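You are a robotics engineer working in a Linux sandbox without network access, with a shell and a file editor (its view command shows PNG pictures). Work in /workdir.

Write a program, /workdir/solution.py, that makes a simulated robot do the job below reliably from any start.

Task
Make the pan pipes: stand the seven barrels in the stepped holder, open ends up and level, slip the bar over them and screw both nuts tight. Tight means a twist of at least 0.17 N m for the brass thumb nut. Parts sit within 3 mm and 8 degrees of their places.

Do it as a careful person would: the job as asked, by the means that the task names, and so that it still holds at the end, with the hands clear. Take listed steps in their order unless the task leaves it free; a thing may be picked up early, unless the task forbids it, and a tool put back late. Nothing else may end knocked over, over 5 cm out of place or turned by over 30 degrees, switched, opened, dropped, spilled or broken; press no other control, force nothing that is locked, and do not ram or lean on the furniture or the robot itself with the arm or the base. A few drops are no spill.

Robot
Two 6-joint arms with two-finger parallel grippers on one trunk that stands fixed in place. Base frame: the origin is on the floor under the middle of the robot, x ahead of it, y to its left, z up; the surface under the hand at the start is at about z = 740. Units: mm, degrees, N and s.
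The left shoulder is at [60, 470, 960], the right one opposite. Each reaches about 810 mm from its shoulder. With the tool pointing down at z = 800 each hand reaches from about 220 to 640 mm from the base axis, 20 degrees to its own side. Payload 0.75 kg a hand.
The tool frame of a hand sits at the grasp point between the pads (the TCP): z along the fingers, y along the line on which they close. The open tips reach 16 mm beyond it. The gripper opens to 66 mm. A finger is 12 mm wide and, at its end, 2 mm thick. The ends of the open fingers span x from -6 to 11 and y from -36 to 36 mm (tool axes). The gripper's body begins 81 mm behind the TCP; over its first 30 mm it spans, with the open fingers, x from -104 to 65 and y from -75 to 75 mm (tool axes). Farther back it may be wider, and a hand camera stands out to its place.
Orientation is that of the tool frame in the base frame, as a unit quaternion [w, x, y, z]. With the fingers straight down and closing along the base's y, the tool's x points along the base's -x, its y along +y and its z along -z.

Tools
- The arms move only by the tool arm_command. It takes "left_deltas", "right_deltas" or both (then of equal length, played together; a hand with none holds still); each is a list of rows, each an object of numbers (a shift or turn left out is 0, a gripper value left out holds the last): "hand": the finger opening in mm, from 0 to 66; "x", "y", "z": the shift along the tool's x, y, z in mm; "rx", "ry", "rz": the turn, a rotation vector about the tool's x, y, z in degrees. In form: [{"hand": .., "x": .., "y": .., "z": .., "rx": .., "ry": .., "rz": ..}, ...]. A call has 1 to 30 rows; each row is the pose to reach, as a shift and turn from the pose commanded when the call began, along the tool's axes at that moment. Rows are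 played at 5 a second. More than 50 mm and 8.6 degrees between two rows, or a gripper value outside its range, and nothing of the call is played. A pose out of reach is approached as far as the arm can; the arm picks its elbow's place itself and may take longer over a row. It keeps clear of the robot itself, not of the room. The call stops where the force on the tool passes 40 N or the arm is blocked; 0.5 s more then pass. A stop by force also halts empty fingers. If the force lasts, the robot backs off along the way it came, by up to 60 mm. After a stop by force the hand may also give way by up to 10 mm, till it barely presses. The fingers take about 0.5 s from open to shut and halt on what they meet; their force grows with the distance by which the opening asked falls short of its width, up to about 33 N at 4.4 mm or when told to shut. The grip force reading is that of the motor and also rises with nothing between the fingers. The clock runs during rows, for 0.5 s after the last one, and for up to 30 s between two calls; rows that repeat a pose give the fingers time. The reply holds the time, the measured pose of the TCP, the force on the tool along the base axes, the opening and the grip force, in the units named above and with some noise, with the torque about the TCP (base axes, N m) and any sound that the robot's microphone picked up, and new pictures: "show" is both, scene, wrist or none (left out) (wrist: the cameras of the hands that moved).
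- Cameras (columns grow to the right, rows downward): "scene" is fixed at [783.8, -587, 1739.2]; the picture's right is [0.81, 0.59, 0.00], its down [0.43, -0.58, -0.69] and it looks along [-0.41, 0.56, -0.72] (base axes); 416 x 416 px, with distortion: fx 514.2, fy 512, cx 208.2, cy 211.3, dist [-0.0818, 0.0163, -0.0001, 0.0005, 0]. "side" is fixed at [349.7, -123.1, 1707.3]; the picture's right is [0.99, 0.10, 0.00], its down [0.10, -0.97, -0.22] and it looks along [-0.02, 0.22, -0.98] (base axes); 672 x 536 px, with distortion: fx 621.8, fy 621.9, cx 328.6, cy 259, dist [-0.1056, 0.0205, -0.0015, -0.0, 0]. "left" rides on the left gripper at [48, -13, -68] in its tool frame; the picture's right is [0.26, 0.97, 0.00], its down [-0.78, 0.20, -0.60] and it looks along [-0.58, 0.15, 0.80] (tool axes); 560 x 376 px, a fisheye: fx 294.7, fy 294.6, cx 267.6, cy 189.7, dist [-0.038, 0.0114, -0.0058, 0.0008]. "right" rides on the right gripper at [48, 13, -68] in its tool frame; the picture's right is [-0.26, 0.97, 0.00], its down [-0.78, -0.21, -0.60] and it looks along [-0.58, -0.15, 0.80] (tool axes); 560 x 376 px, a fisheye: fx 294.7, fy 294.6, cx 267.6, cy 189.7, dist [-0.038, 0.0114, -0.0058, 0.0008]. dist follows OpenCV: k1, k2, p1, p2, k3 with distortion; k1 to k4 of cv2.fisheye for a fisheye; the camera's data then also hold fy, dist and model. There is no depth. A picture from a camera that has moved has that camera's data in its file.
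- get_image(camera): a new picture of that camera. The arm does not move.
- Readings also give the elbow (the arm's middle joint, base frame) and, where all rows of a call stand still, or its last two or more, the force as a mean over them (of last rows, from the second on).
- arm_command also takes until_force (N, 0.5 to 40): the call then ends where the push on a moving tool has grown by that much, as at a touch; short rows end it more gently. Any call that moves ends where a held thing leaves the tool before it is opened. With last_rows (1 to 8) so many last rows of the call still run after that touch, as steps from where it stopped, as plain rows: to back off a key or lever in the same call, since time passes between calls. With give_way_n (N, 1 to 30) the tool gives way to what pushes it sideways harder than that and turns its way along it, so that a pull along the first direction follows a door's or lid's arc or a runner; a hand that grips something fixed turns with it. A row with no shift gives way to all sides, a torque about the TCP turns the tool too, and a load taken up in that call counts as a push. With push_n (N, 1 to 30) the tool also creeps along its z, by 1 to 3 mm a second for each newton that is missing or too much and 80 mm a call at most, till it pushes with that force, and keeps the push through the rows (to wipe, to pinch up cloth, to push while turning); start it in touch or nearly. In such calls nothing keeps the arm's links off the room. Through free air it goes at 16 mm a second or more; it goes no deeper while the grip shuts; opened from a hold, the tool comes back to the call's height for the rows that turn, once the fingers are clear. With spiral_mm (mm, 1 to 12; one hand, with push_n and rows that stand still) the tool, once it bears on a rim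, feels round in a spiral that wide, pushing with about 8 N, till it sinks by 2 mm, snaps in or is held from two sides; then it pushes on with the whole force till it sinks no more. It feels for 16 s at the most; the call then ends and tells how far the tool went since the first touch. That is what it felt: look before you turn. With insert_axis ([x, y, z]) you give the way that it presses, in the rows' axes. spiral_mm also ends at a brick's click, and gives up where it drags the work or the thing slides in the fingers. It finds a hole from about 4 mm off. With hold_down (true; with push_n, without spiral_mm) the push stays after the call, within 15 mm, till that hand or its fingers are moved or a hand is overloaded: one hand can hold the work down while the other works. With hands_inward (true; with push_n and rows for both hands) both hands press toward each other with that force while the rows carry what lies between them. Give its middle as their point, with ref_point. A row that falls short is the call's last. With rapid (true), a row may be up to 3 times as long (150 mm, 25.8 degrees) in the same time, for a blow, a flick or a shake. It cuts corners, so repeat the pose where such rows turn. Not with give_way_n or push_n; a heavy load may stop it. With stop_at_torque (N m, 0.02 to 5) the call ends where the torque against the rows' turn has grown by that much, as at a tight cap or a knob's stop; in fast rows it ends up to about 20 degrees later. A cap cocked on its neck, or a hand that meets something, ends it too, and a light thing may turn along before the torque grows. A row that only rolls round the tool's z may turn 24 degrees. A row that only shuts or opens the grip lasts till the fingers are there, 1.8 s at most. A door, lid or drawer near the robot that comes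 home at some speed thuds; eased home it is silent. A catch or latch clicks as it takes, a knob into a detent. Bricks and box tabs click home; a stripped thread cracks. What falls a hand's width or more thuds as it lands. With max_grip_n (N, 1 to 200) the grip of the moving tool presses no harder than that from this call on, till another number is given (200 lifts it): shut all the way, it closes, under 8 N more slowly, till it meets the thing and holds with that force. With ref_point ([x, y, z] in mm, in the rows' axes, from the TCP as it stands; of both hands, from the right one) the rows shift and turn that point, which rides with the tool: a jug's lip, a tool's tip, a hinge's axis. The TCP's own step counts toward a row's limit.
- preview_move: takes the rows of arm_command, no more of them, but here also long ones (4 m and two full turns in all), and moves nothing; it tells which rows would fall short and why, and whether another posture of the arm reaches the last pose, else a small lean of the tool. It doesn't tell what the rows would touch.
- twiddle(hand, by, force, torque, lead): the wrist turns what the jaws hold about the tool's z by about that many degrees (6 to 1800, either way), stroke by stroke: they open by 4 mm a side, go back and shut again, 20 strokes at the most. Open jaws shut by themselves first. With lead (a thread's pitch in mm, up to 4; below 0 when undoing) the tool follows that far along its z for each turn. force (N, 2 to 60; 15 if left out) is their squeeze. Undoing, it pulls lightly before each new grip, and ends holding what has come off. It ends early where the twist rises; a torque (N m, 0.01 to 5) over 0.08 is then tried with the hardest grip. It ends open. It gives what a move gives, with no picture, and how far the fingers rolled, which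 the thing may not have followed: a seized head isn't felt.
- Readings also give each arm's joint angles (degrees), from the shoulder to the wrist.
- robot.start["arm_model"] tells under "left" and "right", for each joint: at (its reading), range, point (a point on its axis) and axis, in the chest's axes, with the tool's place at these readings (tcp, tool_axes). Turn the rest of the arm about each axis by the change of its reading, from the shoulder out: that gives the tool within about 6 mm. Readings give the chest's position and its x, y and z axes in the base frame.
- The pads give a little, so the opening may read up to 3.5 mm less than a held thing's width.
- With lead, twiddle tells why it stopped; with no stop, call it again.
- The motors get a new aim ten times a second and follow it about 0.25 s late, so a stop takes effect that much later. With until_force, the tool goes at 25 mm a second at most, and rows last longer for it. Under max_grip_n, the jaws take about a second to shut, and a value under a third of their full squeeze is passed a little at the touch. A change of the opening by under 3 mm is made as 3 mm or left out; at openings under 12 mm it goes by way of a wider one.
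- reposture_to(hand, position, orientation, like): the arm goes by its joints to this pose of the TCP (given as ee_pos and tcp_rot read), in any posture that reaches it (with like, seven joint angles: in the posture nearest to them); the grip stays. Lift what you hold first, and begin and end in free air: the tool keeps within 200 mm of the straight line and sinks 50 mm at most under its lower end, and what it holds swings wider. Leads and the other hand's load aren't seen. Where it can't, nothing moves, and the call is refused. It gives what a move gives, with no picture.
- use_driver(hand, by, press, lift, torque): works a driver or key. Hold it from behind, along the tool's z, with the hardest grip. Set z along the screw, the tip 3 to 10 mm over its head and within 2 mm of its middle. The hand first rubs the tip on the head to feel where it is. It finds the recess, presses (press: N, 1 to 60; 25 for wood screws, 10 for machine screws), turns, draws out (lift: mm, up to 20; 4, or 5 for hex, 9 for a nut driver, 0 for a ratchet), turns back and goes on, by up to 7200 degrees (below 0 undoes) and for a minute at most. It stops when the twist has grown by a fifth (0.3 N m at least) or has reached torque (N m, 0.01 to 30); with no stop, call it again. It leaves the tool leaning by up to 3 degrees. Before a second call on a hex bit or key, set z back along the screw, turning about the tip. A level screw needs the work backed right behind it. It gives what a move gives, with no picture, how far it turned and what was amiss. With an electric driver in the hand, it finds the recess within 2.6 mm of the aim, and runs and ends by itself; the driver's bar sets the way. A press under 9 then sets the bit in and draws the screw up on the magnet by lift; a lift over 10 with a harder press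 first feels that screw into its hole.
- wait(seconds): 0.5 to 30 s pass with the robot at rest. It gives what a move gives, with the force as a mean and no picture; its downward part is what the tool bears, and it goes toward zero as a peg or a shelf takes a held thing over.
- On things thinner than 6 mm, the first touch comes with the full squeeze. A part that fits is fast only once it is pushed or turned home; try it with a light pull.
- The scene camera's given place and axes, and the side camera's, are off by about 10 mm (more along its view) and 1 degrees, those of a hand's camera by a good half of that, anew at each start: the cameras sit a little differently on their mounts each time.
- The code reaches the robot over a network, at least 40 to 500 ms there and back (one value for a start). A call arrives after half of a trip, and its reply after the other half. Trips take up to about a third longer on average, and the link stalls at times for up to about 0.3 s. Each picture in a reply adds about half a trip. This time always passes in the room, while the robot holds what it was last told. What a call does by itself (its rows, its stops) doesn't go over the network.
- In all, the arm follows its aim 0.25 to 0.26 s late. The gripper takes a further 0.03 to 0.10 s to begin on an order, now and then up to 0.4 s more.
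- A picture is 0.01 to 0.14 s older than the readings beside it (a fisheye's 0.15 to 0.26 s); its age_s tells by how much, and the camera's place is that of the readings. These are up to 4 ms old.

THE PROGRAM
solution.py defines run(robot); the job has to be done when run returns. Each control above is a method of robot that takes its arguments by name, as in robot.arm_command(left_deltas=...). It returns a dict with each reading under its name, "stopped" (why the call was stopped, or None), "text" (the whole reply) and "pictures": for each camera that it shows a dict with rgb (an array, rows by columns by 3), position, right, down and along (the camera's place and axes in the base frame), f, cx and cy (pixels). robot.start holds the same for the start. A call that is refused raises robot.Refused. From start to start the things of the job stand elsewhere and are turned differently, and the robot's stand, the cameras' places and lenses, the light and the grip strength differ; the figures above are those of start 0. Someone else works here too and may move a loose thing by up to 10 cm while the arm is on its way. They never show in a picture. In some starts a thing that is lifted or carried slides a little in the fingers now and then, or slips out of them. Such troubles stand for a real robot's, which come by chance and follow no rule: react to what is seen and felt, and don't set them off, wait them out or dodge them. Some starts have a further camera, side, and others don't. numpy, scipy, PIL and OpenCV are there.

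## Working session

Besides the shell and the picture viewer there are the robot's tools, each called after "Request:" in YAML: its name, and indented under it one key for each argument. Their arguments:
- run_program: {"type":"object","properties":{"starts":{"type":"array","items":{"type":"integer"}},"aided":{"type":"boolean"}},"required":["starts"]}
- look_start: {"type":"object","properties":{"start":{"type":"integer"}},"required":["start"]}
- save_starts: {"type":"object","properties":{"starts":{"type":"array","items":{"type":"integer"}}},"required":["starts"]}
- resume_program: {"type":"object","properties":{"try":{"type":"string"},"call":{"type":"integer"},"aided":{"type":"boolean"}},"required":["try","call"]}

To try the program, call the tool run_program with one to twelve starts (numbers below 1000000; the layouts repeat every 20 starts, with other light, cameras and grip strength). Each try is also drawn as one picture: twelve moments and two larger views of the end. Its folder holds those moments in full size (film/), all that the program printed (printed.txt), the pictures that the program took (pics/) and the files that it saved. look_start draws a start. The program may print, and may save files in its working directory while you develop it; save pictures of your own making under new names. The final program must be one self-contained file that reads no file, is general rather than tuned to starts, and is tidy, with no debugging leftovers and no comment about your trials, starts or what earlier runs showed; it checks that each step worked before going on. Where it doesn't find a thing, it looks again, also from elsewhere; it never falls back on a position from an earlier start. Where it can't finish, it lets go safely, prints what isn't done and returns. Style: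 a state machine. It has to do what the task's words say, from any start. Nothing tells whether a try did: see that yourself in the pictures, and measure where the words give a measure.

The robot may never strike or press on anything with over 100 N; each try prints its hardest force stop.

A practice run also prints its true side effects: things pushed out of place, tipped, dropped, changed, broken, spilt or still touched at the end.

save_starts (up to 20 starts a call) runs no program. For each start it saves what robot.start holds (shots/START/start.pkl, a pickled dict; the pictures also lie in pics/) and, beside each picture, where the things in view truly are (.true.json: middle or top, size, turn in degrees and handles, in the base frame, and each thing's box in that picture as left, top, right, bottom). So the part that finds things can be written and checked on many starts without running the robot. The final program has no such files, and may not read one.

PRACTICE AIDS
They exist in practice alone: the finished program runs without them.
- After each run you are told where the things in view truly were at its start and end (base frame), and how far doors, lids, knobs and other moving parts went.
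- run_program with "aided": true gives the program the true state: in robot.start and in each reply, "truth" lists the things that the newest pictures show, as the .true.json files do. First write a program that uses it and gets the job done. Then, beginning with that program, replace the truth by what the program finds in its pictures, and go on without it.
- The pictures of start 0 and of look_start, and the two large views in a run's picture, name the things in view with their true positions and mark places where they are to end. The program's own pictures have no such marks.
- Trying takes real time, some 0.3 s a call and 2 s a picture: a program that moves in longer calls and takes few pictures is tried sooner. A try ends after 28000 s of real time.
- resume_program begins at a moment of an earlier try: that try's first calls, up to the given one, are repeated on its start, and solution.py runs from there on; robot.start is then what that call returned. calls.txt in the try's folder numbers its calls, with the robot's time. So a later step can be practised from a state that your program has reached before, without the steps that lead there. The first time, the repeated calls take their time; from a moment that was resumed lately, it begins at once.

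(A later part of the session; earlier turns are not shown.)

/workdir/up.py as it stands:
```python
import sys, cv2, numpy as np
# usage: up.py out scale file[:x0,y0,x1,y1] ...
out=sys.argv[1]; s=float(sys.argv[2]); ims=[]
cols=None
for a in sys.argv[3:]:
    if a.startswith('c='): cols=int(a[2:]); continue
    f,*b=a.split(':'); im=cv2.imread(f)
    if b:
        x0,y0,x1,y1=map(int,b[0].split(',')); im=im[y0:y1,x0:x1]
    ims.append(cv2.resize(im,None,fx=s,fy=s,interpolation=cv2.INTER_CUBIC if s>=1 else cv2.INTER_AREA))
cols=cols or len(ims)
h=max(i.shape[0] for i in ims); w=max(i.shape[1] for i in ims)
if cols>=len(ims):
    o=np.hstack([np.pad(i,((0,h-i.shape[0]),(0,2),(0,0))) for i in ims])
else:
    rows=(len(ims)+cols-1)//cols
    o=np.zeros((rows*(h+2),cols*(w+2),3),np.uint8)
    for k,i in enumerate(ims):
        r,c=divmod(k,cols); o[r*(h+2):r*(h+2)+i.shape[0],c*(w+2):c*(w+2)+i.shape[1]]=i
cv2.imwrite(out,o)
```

View /workdir/v/a.png

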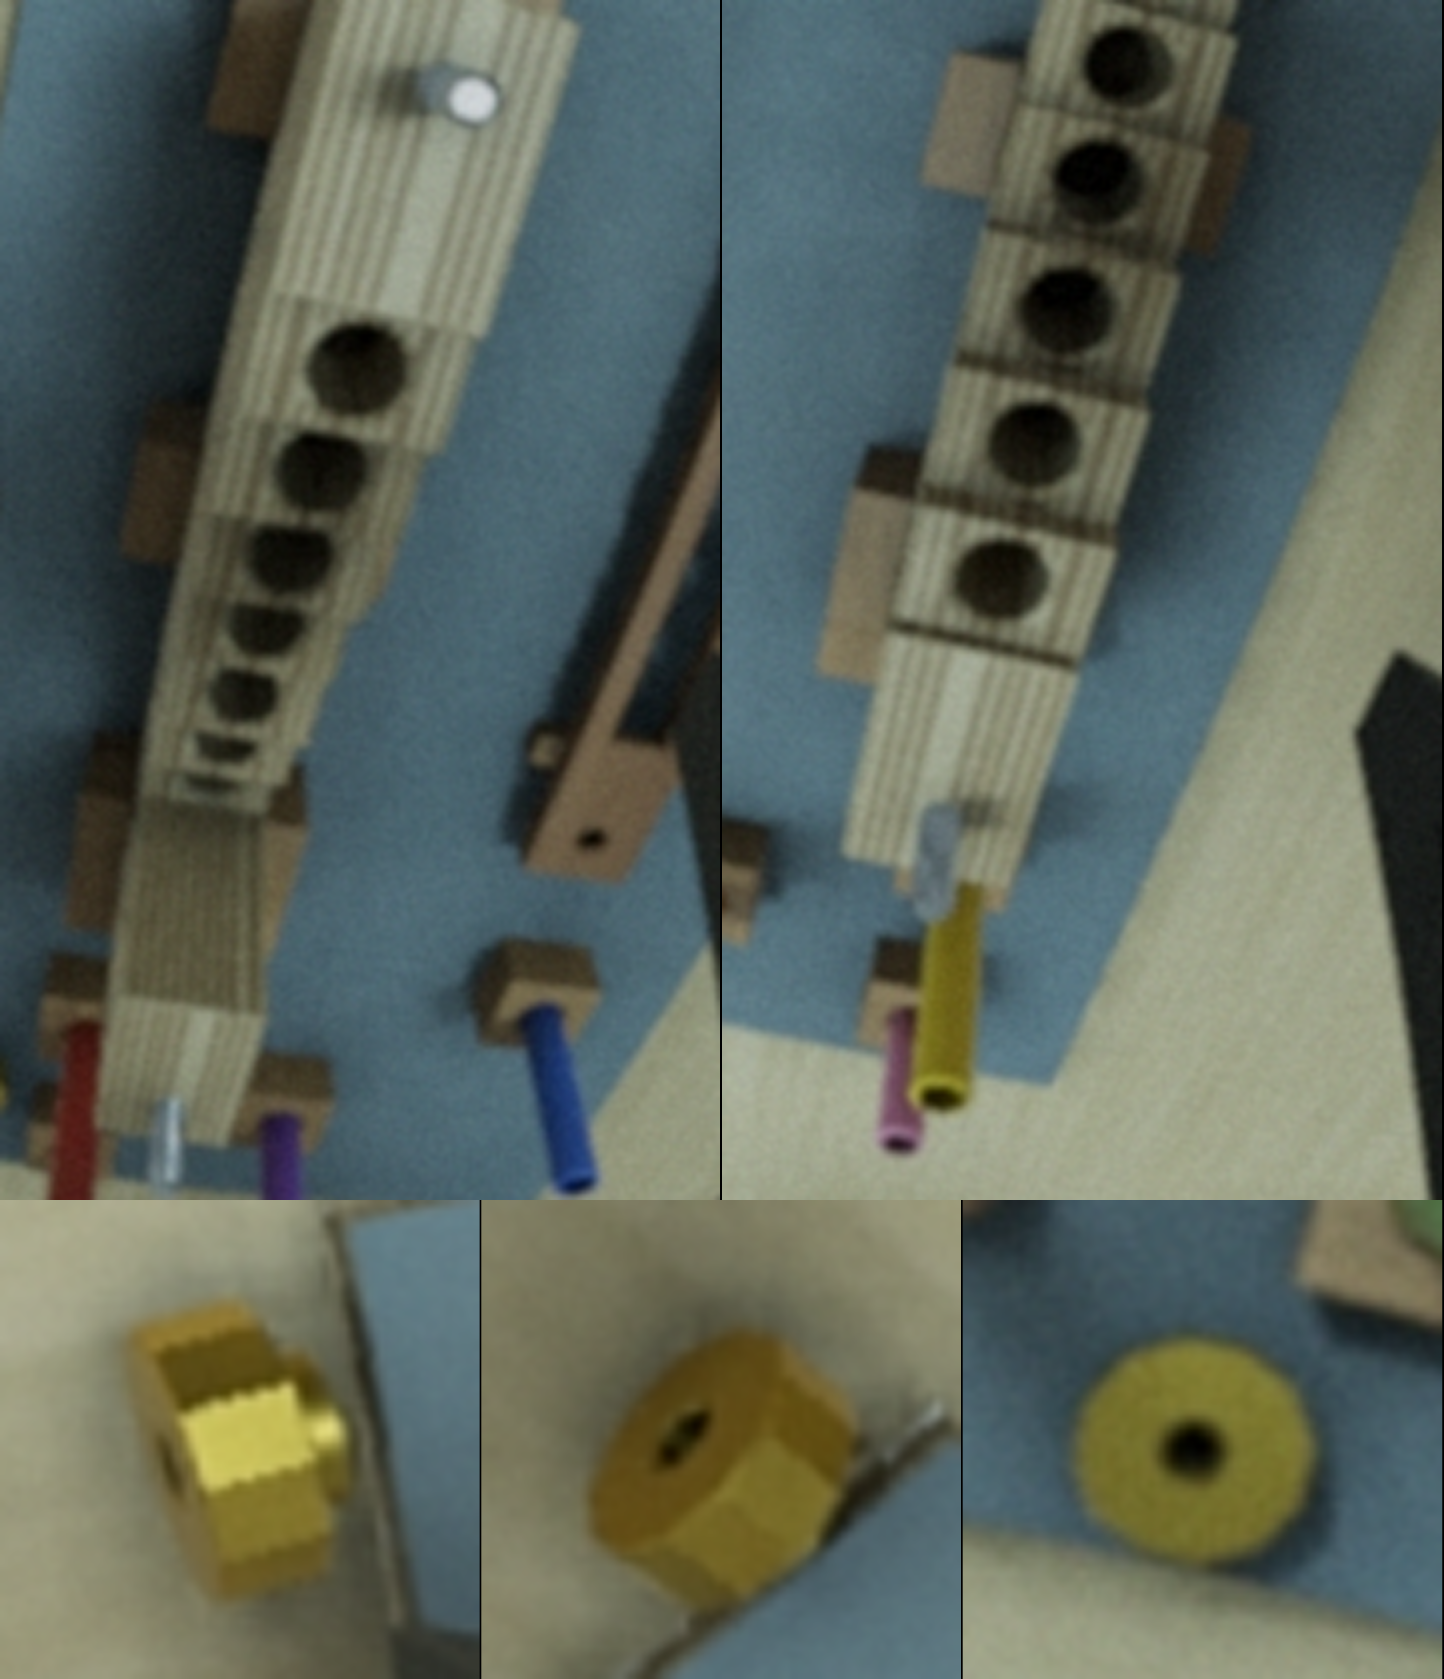

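```bash
cd /workdir; mkdir -p src; cat > src/geo.py <<'E'
import numpy as np, cv2, math
from scipy.spatial.transform import Rotation

def unit(v):
    v = np.asarray(v, float)
    return v / np.maximum(np.linalg.norm(v, axis=-1, keepdims=True), 1e-12)
def rot(vec): return Rotation.from_rotvec(vec).as_matrix()
def rotvec(m): return Rotation.from_matrix(m).as_rotvec()
def frame(r=None, p=(0,0,0)):
    t = np.eye(4); t[:3,3] = p
    if r is not None: t[:3,:3] = r
    return t
def inv(t): return frame(t[:3,:3].T, -t[:3,:3].T @ t[:3,3])
def apply(t, p): return np.asarray(p, float) @ t[:3,:3].T + t[:3,3]
def twist(x): return frame(rot(x[3:]), x[:3])

class View:
    def __init__(self, pic):
        self.rgb = np.asarray(pic['rgb'], np.float32)
        self.f = np.array([pic['f'], pic.get('fy', pic['f'])]); self.c = np.array([pic['cx'], pic['cy']])
        self.k = np.array(pic['dist'], float); self.fish = pic['model'] == 'fisheye'
        u, _, vt = np.linalg.svd(np.array([pic['right'], pic['down'], pic['along']], float).T)
        self.given = frame(u @ vt, pic['position'])
    def project(self, p):
        k = self.k
        if self.fish:
            r = np.maximum(np.hypot(p[...,0], p[...,1]), 1e-9); a = np.arctan2(r, p[...,2]); s = a*a
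            d = a*(1+s*(k[0]+s*(k[1]+s*(k[2]+s*k[3]))))
            return p[...,:2]*(d/r)[...,None]*self.f + self.c
        x, y = p[...,0]/p[...,2], p[...,1]/p[...,2]; s = x*x+y*y; g = 1+s*(k[0]+s*(k[1]+s*k[4]))
        return np.stack([x*g+2*k[2]*x*y+k[3]*(s+2*x*x), y*g+k[2]*(s+2*y*y)+2*k[3]*x*y], -1)*self.f + self.c
    def rays(self, uv):
        q = (np.asarray(uv, float)-self.c)/self.f; k = self.k
        if self.fish:
            d = np.maximum(np.linalg.norm(q, axis=-1), 1e-9); a = d.copy()
            for _ in range(6):
                s = a*a; a = d/(1+s*(k[0]+s*(k[1]+s*(k[2]+s*k[3]))))
            return np.concatenate([q*(np.sin(a)/d)[...,None], np.cos(a)[...,None]], -1)
        p = np.concatenate([q, np.ones(q.shape[:-1]+(1,))], -1)
        for _ in range(6): p[...,:2] += q-(self.project(p)-self.c)/self.f
        return unit(p)
E
cat > exp/g0.py <<'E'
import sys; sys.path.insert(0,'src')
from geo import *
import pickle
from scipy.optimize import least_squares
L=pickle.load(open('runs/002_start0/log.pkl','rb'))
K=frame(None,[398,95,740])
def pnp(v,P,uv):
    T0=inv(K)@v.given
    f=lambda x: np.r_[(v.project(apply(inv(T0@twist(x)),P))-uv).ravel(), x[:3]/10]
    r=least_squares(f,np.zeros(6)); print(r.x[:3].round(1),np.degrees(r.x[3:]).round(2),np.abs(r.fun).max().round(2))
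    return T0@twist(r.x)
def back(v,T,uv,ax,val):
    d=v.rays(np.array(uv,float))@T[:3,:3].T; o=T[:3,3]
    return o+d*((val-o[ax])/d[...,ax])[...,None]
# start picture of the right hand: points read off the 2.5x enlargement
v=View(L[0][2]['pictures']['right'])
e=lambda *a: (np.array(a,float)+.5)/2.5-.5+[100,0]
P=np.array([[-110,-260,11],[110,-260,11],[0,-190,109],[60,-160,98],[60,-220,69],[-60,130,84],[0,190,76],[60,160,121],[-64,-120,27],[-36,-120,27],[-64,80,27],[-36,80,27]],float)
uv=e((162,103),(327,481),(367,361),(491,459),(353,454),(1057,67),(1119,182),(1131,336),(499,96),(515,159),(907,41),(914,95))
T=pnp(v,P,uv)
np.set_printoptions(suppress=True,precision=1)
print('barholes',back(v,T,e((533,121),(891,70)),2,27))
print('slot',back(v,T,e((596,93),(603,124),(838,60),(842,88)),2,27))
print('batten',back(v,T,e((553,67),(569,66),(574,152),(589,149),(836,29),(853,29)),2,19))
print('end block',back(v,T,e((563,278),(655,262),(588,377)),2,36))
print('mid block',back(v,T,e((775,237),(818,232),(775,255)),2,36))
print('end block2',back(v,T,e((920,212),(975,204),(977,232)),2,36))
for z in (25,27,29): print('socket',back(v,T,e((345,265),(403,248),(418,297)),2,z))
print('post face x=32',back(v,T,e((633,372),(975,288),(1035,280),(914,247)),0,32))
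print('stud x=45',back(v,T,e((669,391),(683,420),(1022,313),(1045,330)),0,45))
print('holes x=45',back(v,T,e((839,315),(863,302),(885,285),(902,270)),0,45))
v=View(L[13][2]['pictures']['left'])
e=lambda *a: (np.array(a,float)+.5-[722,0])/4-.5+[200,0]
P=np.array([[110,-260,11],[60,-160,98],[60,-220,69],[0,-190,109],[-110,-260,11]],float)
E
python3 exp/g0.py
```

```text
[ -3.1   3.9 -17.5] [ 0.04 -1.28  2.2 ] 1.75
barholes [[ -50.5 -108.3   27. ]
 [ -49.6   67.2   27. ]]
slot [[-56.7 -79.5  27. ]
 [-42.7 -79.7  27. ]
 [-56.2  37.5  27. ]
 [-42.8  37.4  27. ]]
batten [[-70.6 -93.2  19. ]
 [-69.6 -86.5  19. ]
 [-31.4 -93.7  19. ]
 [-31.3 -86.9  19. ]
 [-70.   43.7  19. ]
 [-69.5  53.4  19. ]]
end block [[  18.8 -113.1   36. ]
 [  21.1  -71.2   36. ]
 [  70.4 -111.7   36. ]]
mid block [[ 20.7 -11.8  36. ]
 [ 22.1  11.2  36. ]
 [ 29.5 -12.7  36. ]]
end block2 [[ 20.3  72.5  36. ]
 [ 20.2 110.7  36. ]
 [ 35.8 112.4  36. ]]
socket [[  -9.6 -204.2   25. ]
 [  -9.6 -177.2   25. ]
 [  14.9 -177.8   25. ]]
socket [[ -10.2 -203.8   27. ]
 [ -10.2 -176.9   27. ]
 [  14.1 -177.6   27. ]]
socket [[ -10.8 -203.3   29. ]
 [ -10.8 -176.6   29. ]
 [  13.4 -177.3   29. ]]
post face x=32 [[  32.  -100.5  105.3]
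 [  32.    60.9   98.1]
 [  32.    97.4  101.2]
 [  32.    59.2   49.3]]
stud x=45 [[ 45.  -87.6 103. ]
 [ 45.  -87.9 123.3]
 [ 45.   87.1 104.6]
 [ 45.   87.9 121.1]]
holes x=45 [[45.   0.6 74.9]
 [45.  17.2 68.1]
 [45.  36.7 56.6]
 [45.  54.4 45. ]]
```

```bash
cd /workdir; python3 up.py v/a.png 0.62 $(for s in $(seq 0 9); do echo shots/$s/pics/000_left.png; done) $(for s in $(seq 10 19); do echo shots/$s/pics/000_right.png; done) c=5;  P=runs/002_start0/p; python3 - <<'E'
import cv2,numpy as np
P='runs/002_start0/p/'
ims=[cv2.imread(P+f'{i:03d}_left.png') for i in (16,18,20)]
ims=[np.clip((i/255.)**0.55*300,0,255).astype(np.uint8) for i in ims]
a=cv2.imread('v/a.png'); b=np.hstack(ims); b=cv2.resize(b,(a.shape[1],int(b.shape[0]*a.shape[1]/b.shape[1]))); cv2.imwrite('v/a.png',np.vstack([a,b]))
E
```

```text
(no output)
```

View /workdir/v/a.png

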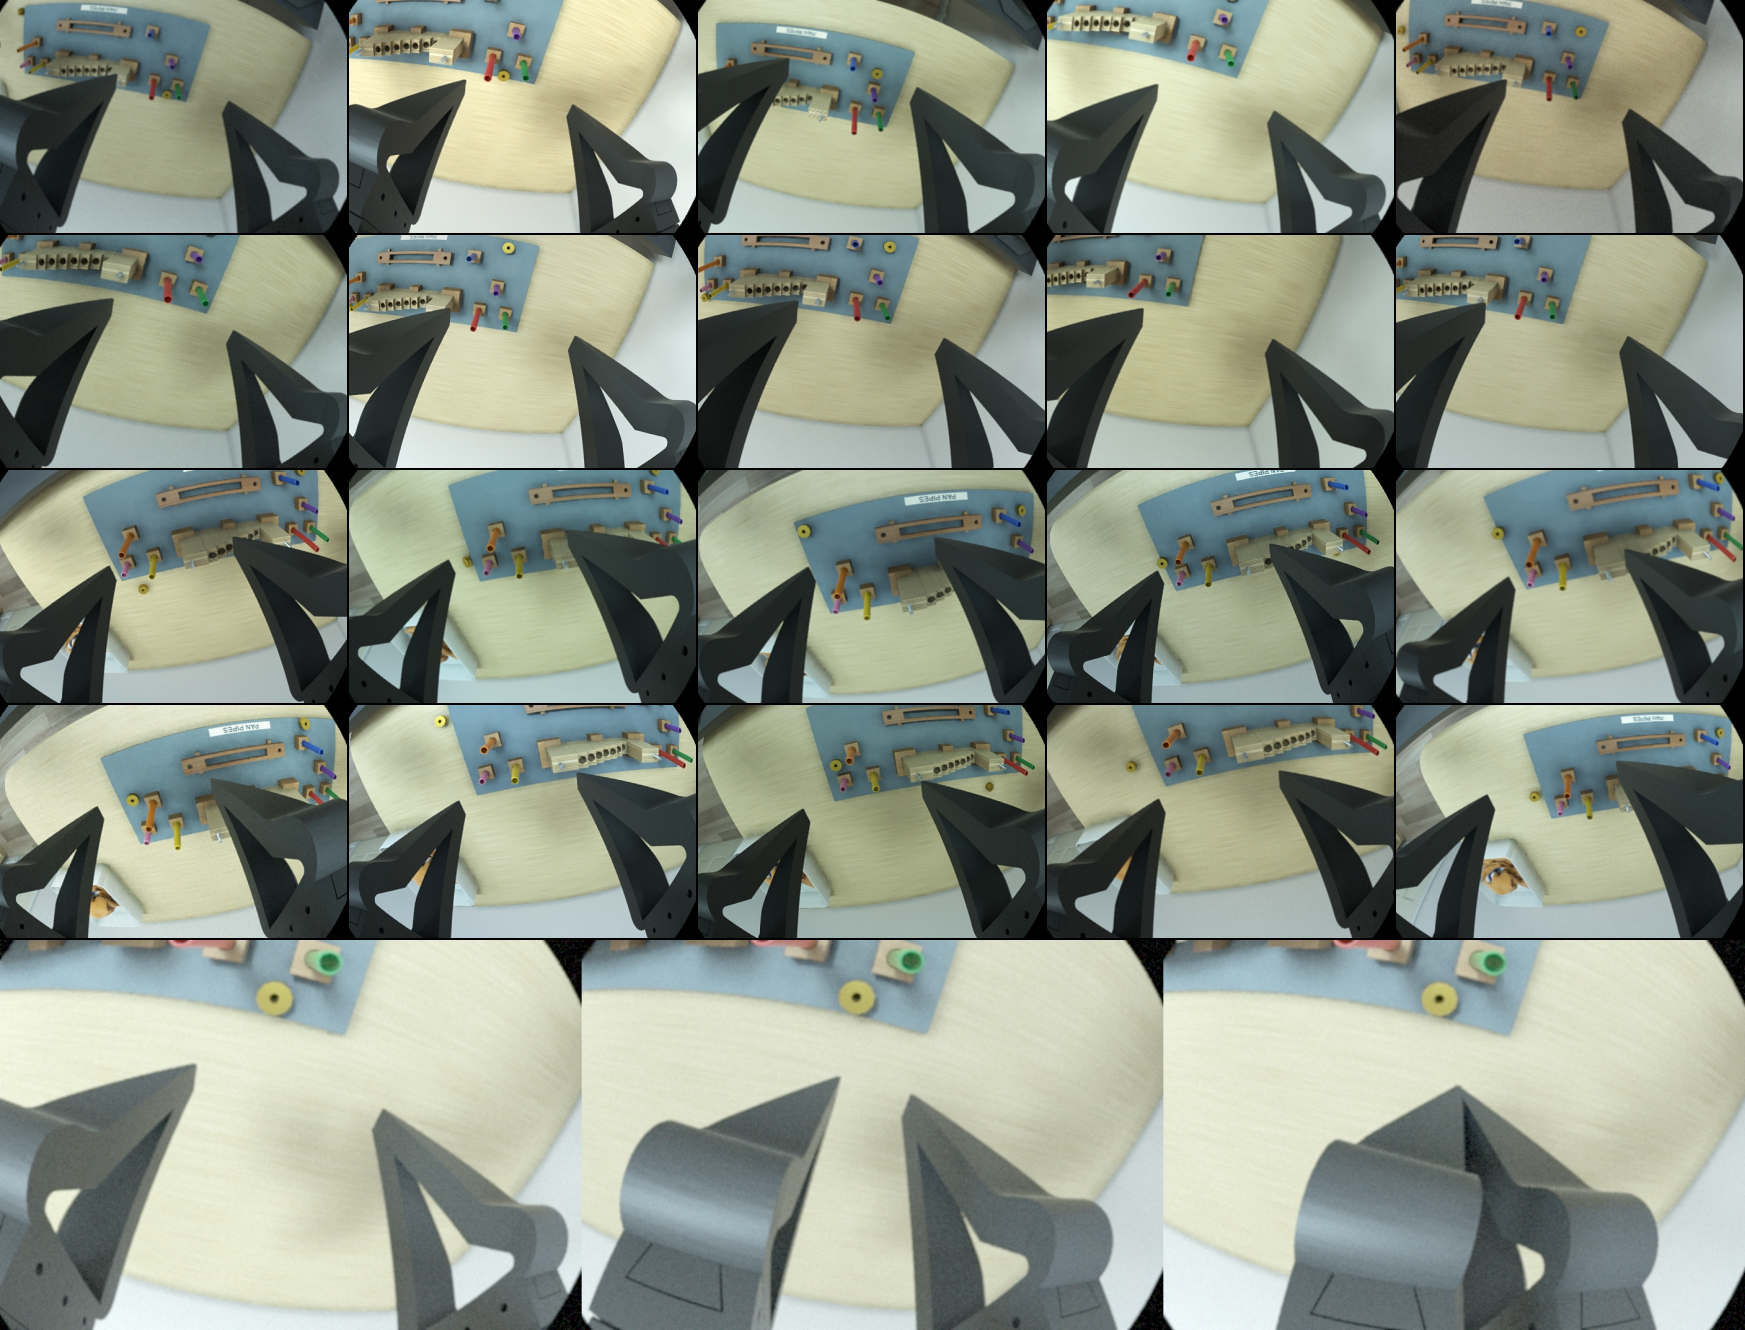

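```bash
cd /workdir; cat > src/kin.py <<'E'
class Chain:
    def __init__(self, model, chest):
        used = [i for i, a in enumerate(model['axis']) if np.linalg.norm(a) > .5]
        self.used = used
        self.zero = np.radians(model['at'])[used]
        self.limits = np.radians(model['range'])[used]
        self.axes = unit(np.array(model['axis'])[used])
        self.points = np.array(model['point'])[used] + chest
        u, _, vt = np.linalg.svd(np.array(model['tool_axes']).T)
        self.tool = frame(u @ vt, np.array(model['tcp']) + chest)
    def forward(self, q):
        turns = Rotation.from_rotvec(self.axes * (q - self.zero)[:, None]).as_matrix()
        t, axes, points = np.eye(4), [], []
        for r, a, p in zip(turns, self.axes, self.points):
            axes.append(t[:3, :3] @ a); points.append(apply(t, p))
            t = t @ frame(r, p - r @ p)
        t = t @ self.tool
        axes, points = np.array(axes), np.array(points)
        return t, np.vstack([np.cross(axes, t[:3, 3] - points).T, axes.T]), points
    def solve(self, goal, q):
        for _ in range(30):
            t, jac, _ = self.forward(q)
            e = np.r_[goal[:3, 3] - t[:3, 3], rotvec(goal[:3, :3] @ t[:3, :3].T)]
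            if np.abs(e[:3]).max() < 1e-3 and np.abs(e[3:]).max() < 1e-5: return q
            d = np.linalg.solve(jac, e)
            q = q + d * min(1, .4 / np.abs(d).max())
        return None
def pose_of(o, h):
    w, x, y, z = o[h + '_tcp_rot']
    return frame(Rotation.from_quat([x, y, z, w]).as_matrix(), o[h + '_ee_pos'])
E
cat > exp/k0.py <<'E'
exec(open('src/geo.py').read()); exec(open('src/kin.py').read())
import pickle
np.set_printoptions(suppress=True,precision=2,linewidth=200)
L=pickle.load(open('runs/002_start0/log.pkl','rb'))
for h in ('left',):
    c=Chain(L[0][2]['arm_model'][h],np.array([0,0,960.]))
    print(np.linalg.norm(np.diff(np.vstack([c.points,c.tool[:3,3]]),axis=0),axis=1))
    for n,k,o in L[:17]:
        q=np.radians(o[h+'_joint angles'])[c.used]; T=pose_of(o,h); F=c.forward(q)[0]
        print(F[:3,3]-T[:3,3],np.degrees(rotvec(F[:3,:3]@T[:3,:3].T)),np.degrees(c.solve(T,q)-q), (inv(T)@View(o['pictures'][h]).given)[:3,3] if h in o['pictures'] else '')
E
python3 exp/k0.py
```

```text
[ 48.   305.83 200.03 100.06 104.82  94.92]
[ 0.35  0.07 -0.37] [ 0.06 -0.02  0.05] [ 0.01 -0.05 -0.02  0.06  0.04 -0.03] [ 48.   -12.27 -68.59]
[-0.21 -0.43 -0.27] [-0.09  0.03 -0.03] [-0.02  0.01 -0.06 -0.1   0.08 -0.01] 
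[0.03 0.26 0.  ] [ 0.04 -0.06  0.01] [-0.    0.07 -0.13  0.07  0.08 -0.  ] [ 48.02 -12.45 -68.21]
[ 0.15  0.39 -0.07] [0.04 0.13 0.07] [ 0.06 -0.1   0.17 -0.06 -0.2  -0.01] [ 47.68 -12.31 -68.24]
[0.42 0.08 0.22] [-0.   -0.05  0.07] [ 0.02 -0.02  0.08  0.03 -0.02 -0.05] [ 47.72 -12.13 -68.63]
[ 0.28 -0.27  0.33] [-0.1  -0.04 -0.02] [ 0.02 -0.25  0.57 -0.04 -0.22  0.03] [ 47.86 -11.94 -68.31]
[ 0.14  0.2  -0.06] [ 0.02 -0.    0.08] [ 0.02 -0.   -0.    0.01 -0.01 -0.06] [ 47.97 -12.23 -68.41]
[ 0.58  0.41 -0.59] [-0.06  0.07  0.  ] [ 0.11 -0.06 -0.   -0.09  0.06  0.12] [ 46.87 -12.44 -68.52]
[0.02 0.16 0.18] [-0.06  0.04  0.08] [ 0.04  0.03 -0.02 -0.07 -0.   -0.02] [ 46.83 -12.34 -68.32]
[0.   0.02 0.21] [ 0.   -0.04  0.07] [-0.01  0.04 -0.04  0.03  0.03 -0.09] [ 46.95 -11.98 -68.48]
[-0.18 -0.23  0.37] [-0.06  0.03 -0.09] [-0.01  0.03  0.02 -0.06 -0.03  0.09] [ 47.71 -12.07 -68.47]
[-0.39 -0.26  0.16] [-0.05  0.08 -0.06] [-0.02  0.01  0.02 -0.09 -0.05  0.06] [ 47.98 -12.78 -68.45]
[-0.02  0.    0.17] [-0.01 -0.05  0.02] [-0.01  0.04 -0.04  0.02  0.04 -0.04] [ 48.24 -13.01 -68.28]
[0.46 0.32 0.43] [ 0.05 -0.03 -0.  ] [ 0.04 -0.04  0.15  0.05 -0.13  0.04] [ 47.75 -12.93 -68.65]
[-0.16  0.05  0.11] [ 0.1   0.04 -0.08] [-0.04 -0.01  0.04  0.08 -0.11  0.02] [ 48.03 -12.84 -68.79]
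[-0.09 -0.36 -0.22] [-0.08  0.03  0.03] [-0.01 -0.02 -0.01 -0.09  0.04 -0.01] [ 47.85 -11.98 -68.  ]
[-0.3  -0.07 -0.26] [-0.07  0.02 -0.02] [ 0.01  0.04 -0.11 -0.08  0.08  0.05] [ 48.11 -12.06 -68.34]
```

```bash
cd /workdir; cat > exp/base.py <<'E'
import pickle
np.set_printoptions(suppress=True,precision=2,linewidth=200)
def Rz(d): return rot([0,0,math.radians(d)])
DOWN=np.diag([-1.,1,-1])
class X:
    def __init__(s,robot):
        s.r=robot; s.last=robot.start; s.log=[('start',{},robot.start)]
        s.cmd={h:pose_of(s.last,h) for h in ('left','right')}
        s.ch={h:Chain(robot.start['arm_model'][h],np.array([0,0,960.])) for h in s.cmd}
        s.cmds=[dict(s.cmd)]
    def call(s,name,**k):
        o=getattr(s.r,name)(**k); s.log.append((name,k,o)); s.cmds.append(dict(s.cmd))
        if 'left_ee_pos' in o: s.last={**s.last,**o}
        return o
    def q(s,h): return s.ch[h].solve(pose_of(s.last,h),np.radians(s.last[h+'_joint angles'])[s.ch[h].used])
    def rows(s,h,Ts,hand=None):
        rows=[]
        for T in Ts:
            D=inv(s.cmd[h])@T
            r=dict(zip(('x','y','z','rx','ry','rz'),map(float,np.r_[D[:3,3],np.degrees(rotvec(D[:3,:3]))])))
            if hand is not None: r['hand']=hand
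            rows.append(r)
        s.cmd[h]=Ts[-1]
        return rows
    def go(s,h,p,R=None,hand=None,step=30,hold=1,**k):
        A=s.cmd[h]; R=A[:3,:3] if R is None else R; p=np.array(p,float)
        d=p-A[:3,3]; w=rotvec(R@A[:3,:3].T)
        n=max(1,math.ceil(np.linalg.norm(d)/step),math.ceil(np.degrees(np.linalg.norm(w))/8))
        Ts=[frame(rot(w*i/n)@A[:3,:3],A[:3,3]+d*i/n) for i in list(range(1,n+1))+[n]*hold]
        o=s.call('arm_command',**{h+'_deltas':s.rows(h,Ts,hand)},**k)
        if 'reach' in o['text'] or o['stopped']: print(h,p,[l for l in o['text'].split('\n') if 'reach' in l],o['stopped'])
        return o
    def goq(s,h,qs,**k):
        return s.call('arm_command',**{h+'_deltas':s.rows(h,[s.ch[h].forward(q)[0] for q in qs])},**k)
    def save(s): pickle.dump(s.log,open('log.pkl','wb')); pickle.dump(s.cmds,open('cmds.pkl','wb'))
E
cat > exp/e2.py <<'E'
def run(robot):
    x=X(robot)
    T={t['name']:t for t in robot.start['truth']}
    c=np.array(T['pan pipes kit board']['centre']); c[2]=0
    try:
        for h,s in (('right',-1),('left',1)):
            x.go(h,[560,s*400,1000],DOWN)
            x.go(h,[560,s*400,860],DOWN)
            for w in (66,44,24,12,0):
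                x.go(h,[560,s*400,860],DOWN,hand=w,hold=4,show='wrist')
            x.go(h,[440,s*330,1000],DOWN,hand=66)
        for h,s in (('right',-1),('left',1)):
            x.go(h,[420,s*70,950],DOWN)
            q0=x.ch[h].solve(x.cmd[h],x.q(h))
            for a in list(range(0,8))+list(range(8,-8,-1))+list(range(-8,1)):
                x.goq(h,[q0+np.radians(a*.3)*np.array([1,1,-1,1,1,1])])
            x.go(h,[440,s*330,1000],DOWN,hand=66)
        h='left'
        for p,yaw,tilt in [([45,60,900],0,0),([20,60,900],-45,-20),([45,20,880],-90,-20),([45,0,880],-45,-30),([45,80,890],-90,0),([45,30,890],90,20),([-40,0,830],0,0),([-40,40,830],-90,0),([-60,130,850],-45,0),([0,190,870],-90,-20),([45,100,880],0,-25)]:
            x.go(h,x.cmd[h][:3,3]*[1,1,0]+[0,0,930]); x.go(h,c+[p[0],p[1],930],Rz(yaw)@rot([0,math.radians(tilt),0])@DOWN)
            x.go(h,c+p,show='wrist',hold=3)
        x.go(h,x.cmd[h][:3,3]*[1,1,0]+[0,0,950]); x.go(h,[440,330,1000],DOWN)
        h='right'
        for p,yaw,tilt in [([40,-130,900],0,0),([45,-90,890],45,-20),([45,-40,880],90,-30),([-40,-90,830],30,0),([0,-190,880],90,-20)]:
            x.go(h,x.cmd[h][:3,3]*[1,1,0]+[0,0,930]); x.go(h,c+[p[0],p[1],930],Rz(yaw)@rot([0,math.radians(tilt),0])@DOWN)
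            x.go(h,c+p,show='wrist',hold=3)
    finally:
        x.save()
E
cat src/geo.py src/kin.py exp/base.py exp/e2.py > solution.py
```

```text
(no output)
```

Request:
run_program:
  starts: [5,6,7]
  aided: true

```text
start 5: the program ran to its end; ended at 194 s after 136 calls; force stops 0; side effects: none; picture: runs/003_start5/film.png
truly, at the start (base frame, mm): red felt pen barrel middle [408.0, 205.0, 806.0], turned -90.0 degrees; orange felt pen barrel middle [348.0, -145.0, 800.0], turned -90.0 degrees; yellow felt pen barrel middle [408.0, -115.0, 794.0], turned -90.0 degrees; green felt pen barrel middle [408.0, 265.0, 792.0], turned -90.0 degrees; blue felt pen barrel middle [288.0, 175.0, 788.0], turned -90.0 degrees; purple felt pen barrel middle [348.0, 235.0, 784.0], turned -90.0 degrees; pink felt pen barrel middle [408.0, -175.0, 780.0], turned -90.0 degrees; slotted brown bar middle [298.0, 25.0, 763.0], turned -90.0 degrees; brass thumb nut middle [291.0, 245.0, 758.0], turned -12.0 degrees; brass thumb nut middle [308.0, -203.0, 758.0], turned 36.0 degrees; stepped pipe holder middle [393.0, 45.0, 806.0], turned -90.0 degrees; pan pipes kit board middle [348.0, 45.0, 758.0], turned -90.0 degrees
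truly, at the end (base frame, mm): red felt pen barrel middle [408.0, 205.0, 806.0], turned -90.0 degrees; orange felt pen barrel middle [348.0, -145.0, 800.0], turned -90.0 degrees; yellow felt pen barrel middle [408.0, -115.0, 794.0], turned -90.0 degrees; green felt pen barrel middle [408.0, 265.0, 792.0], turned -90.0 degrees; blue felt pen barrel middle [288.0, 175.0, 788.0], turned -90.0 degrees; purple felt pen barrel middle [348.0, 235.0, 784.0], turned -90.0 degrees; pink felt pen barrel middle [408.0, -175.0, 780.0], turned -90.0 degrees; slotted brown bar middle [298.0, 25.0, 763.0], turned -90.0 degrees; brass thumb nut middle [291.0, 245.0, 758.0], turned -12.0 degrees; brass thumb nut middle [308.0, -203.0, 758.0], turned 36.0 degrees; stepped pipe holder middle [393.0, 45.0, 806.0], turned -90.0 degrees; pan pipes kit board middle [348.0, 45.0, 758.0], turned -90.0 degrees; orange t-shirt middle [644.0, -444.0, 776.0], its own corners (two of the hem, then the upper outer ends) [[648.0, -523.0, 745.0], [640.0, -451.0, 745.0], [742.0, -395.0, 745.0], [567.0, -499.0, 745.0]], the middle of its top edge [667.0, -360.0, 749.0], 20% lying open; white washing tub middle [653.0, -447.0, 780.0], turned 0.0 degrees

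start 6: the program ran to its end; ended at 200 s after 136 calls; force stops 0; side effects: none; picture: runs/003_start6/film.png
truly, at the start (base frame, mm): red felt pen barrel middle [458.0, 205.0, 806.0], turned -90.0 degrees; orange felt pen barrel middle [398.0, -145.0, 800.0], turned -90.0 degrees; yellow felt pen barrel middle [458.0, -115.0, 794.0], turned -90.0 degrees; green felt pen barrel middle [458.0, 265.0, 792.0], turned -90.0 degrees; blue felt pen barrel middle [338.0, 175.0, 788.0], turned -90.0 degrees; purple felt pen barrel middle [398.0, 235.0, 784.0], turned -90.0 degrees; pink felt pen barrel middle [458.0, -175.0, 780.0], turned -90.0 degrees; slotted brown bar middle [348.0, 25.0, 763.0], turned -90.0 degrees; brass thumb nut middle [308.0, 241.0, 758.0], turned -19.0 degrees; brass thumb nut middle [492.0, -214.0, 758.0], turned -123.0 degrees; stepped pipe holder middle [443.0, 45.0, 806.0], turned -90.0 degrees; pan pipes kit board middle [398.0, 45.0, 758.0], turned -90.0 degrees
truly, at the end (base frame, mm): red felt pen barrel middle [458.0, 205.0, 806.0], turned -90.0 degrees; orange felt pen barrel middle [398.0, -145.0, 800.0], turned -90.0 degrees; yellow felt pen barrel middle [458.0, -115.0, 794.0], turned -90.0 degrees; green felt pen barrel middle [458.0, 265.0, 792.0], turned -90.0 degrees; blue felt pen barrel middle [338.0, 175.0, 788.0], turned -90.0 degrees; purple felt pen barrel middle [398.0, 235.0, 784.0], turned -90.0 degrees; pink felt pen barrel middle [458.0, -175.0, 780.0], turned -90.0 degrees; slotted brown bar middle [348.0, 25.0, 763.0], turned -90.0 degrees; brass thumb nut middle [308.0, 241.0, 758.0], turned -19.0 degrees; brass thumb nut middle [492.0, -214.0, 758.0], turned -123.0 degrees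; stepped pipe holder middle [443.0, 45.0, 806.0], turned -90.0 degrees; pan pipes kit board middle [398.0, 45.0, 758.0], turned -90.0 degrees; orange t-shirt middle [694.0, -444.0, 776.0], its own corners (two of the hem, then the upper outer ends) [[698.0, -523.0, 745.0], [690.0, -451.0, 745.0], [792.0, -394.0, 745.0], [617.0, -499.0, 745.0]], the middle of its top edge [717.0, -360.0, 749.0], 20% lying open; white washing tub middle [703.0, -447.0, 780.0], turned 0.0 degrees

start 7: the program ran to its end; ended at 201 s after 136 calls; force stops 0; side effects: none; picture: runs/003_start7/film.png
truly, at the start (base frame, mm): red felt pen barrel middle [408.0, 205.0, 806.0], turned -90.0 degrees; orange felt pen barrel middle [348.0, -145.0, 800.0], turned -90.0 degrees; yellow felt pen barrel middle [408.0, -115.0, 794.0], turned -90.0 degrees; green felt pen barrel middle [408.0, 265.0, 792.0], turned -90.0 degrees; blue felt pen barrel middle [288.0, 175.0, 788.0], turned -90.0 degrees; purple felt pen barrel middle [348.0, 235.0, 784.0], turned -90.0 degrees; pink felt pen barrel middle [408.0, -175.0, 780.0], turned -90.0 degrees; slotted brown bar middle [298.0, 25.0, 763.0], turned -90.0 degrees; brass thumb nut middle [278.0, 245.0, 758.0], turned 90.0 degrees; brass thumb nut middle [448.0, -211.0, 758.0], turned 171.0 degrees; stepped pipe holder middle [393.0, 45.0, 806.0], turned -90.0 degrees; pan pipes kit board middle [348.0, 45.0, 758.0], turned -90.0 degrees
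truly, at the end (base frame, mm): red felt pen barrel middle [408.0, 205.0, 806.0], turned -90.0 degrees; orange felt pen barrel middle [348.0, -145.0, 800.0], turned -90.0 degrees; yellow felt pen barrel middle [408.0, -115.0, 794.0], turned -90.0 degrees; green felt pen barrel middle [408.0, 265.0, 792.0], turned -90.0 degrees; blue felt pen barrel middle [288.0, 175.0, 788.0], turned -90.0 degrees; purple felt pen barrel middle [348.0, 235.0, 784.0], turned -90.0 degrees; pink felt pen barrel middle [408.0, -175.0, 780.0], turned -90.0 degrees; slotted brown bar middle [298.0, 25.0, 763.0], turned -90.0 degrees; brass thumb nut middle [278.0, 245.0, 758.0], turned 90.0 degrees; brass thumb nut middle [448.0, -211.0, 758.0], turned 171.0 degrees; stepped pipe holder middle [393.0, 45.0, 806.0], turned -90.0 degrees; pan pipes kit board middle [348.0, 45.0, 758.0], turned -90.0 degrees; orange t-shirt middle [644.0, -444.0, 776.0], its own corners (two of the hem, then the upper outer ends) [[648.0, -523.0, 745.0], [640.0, -451.0, 745.0], [742.0, -395.0, 745.0], [567.0, -499.0, 745.0]], the middle of its top edge [667.0, -360.0, 749.0], 20% lying open; white washing tub middle [653.0, -447.0, 780.0], turned 0.0 degrees
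```

```bash
cd /workdir; ls runs
```

```text
002_start0
003_start5
003_start6
003_start7
```

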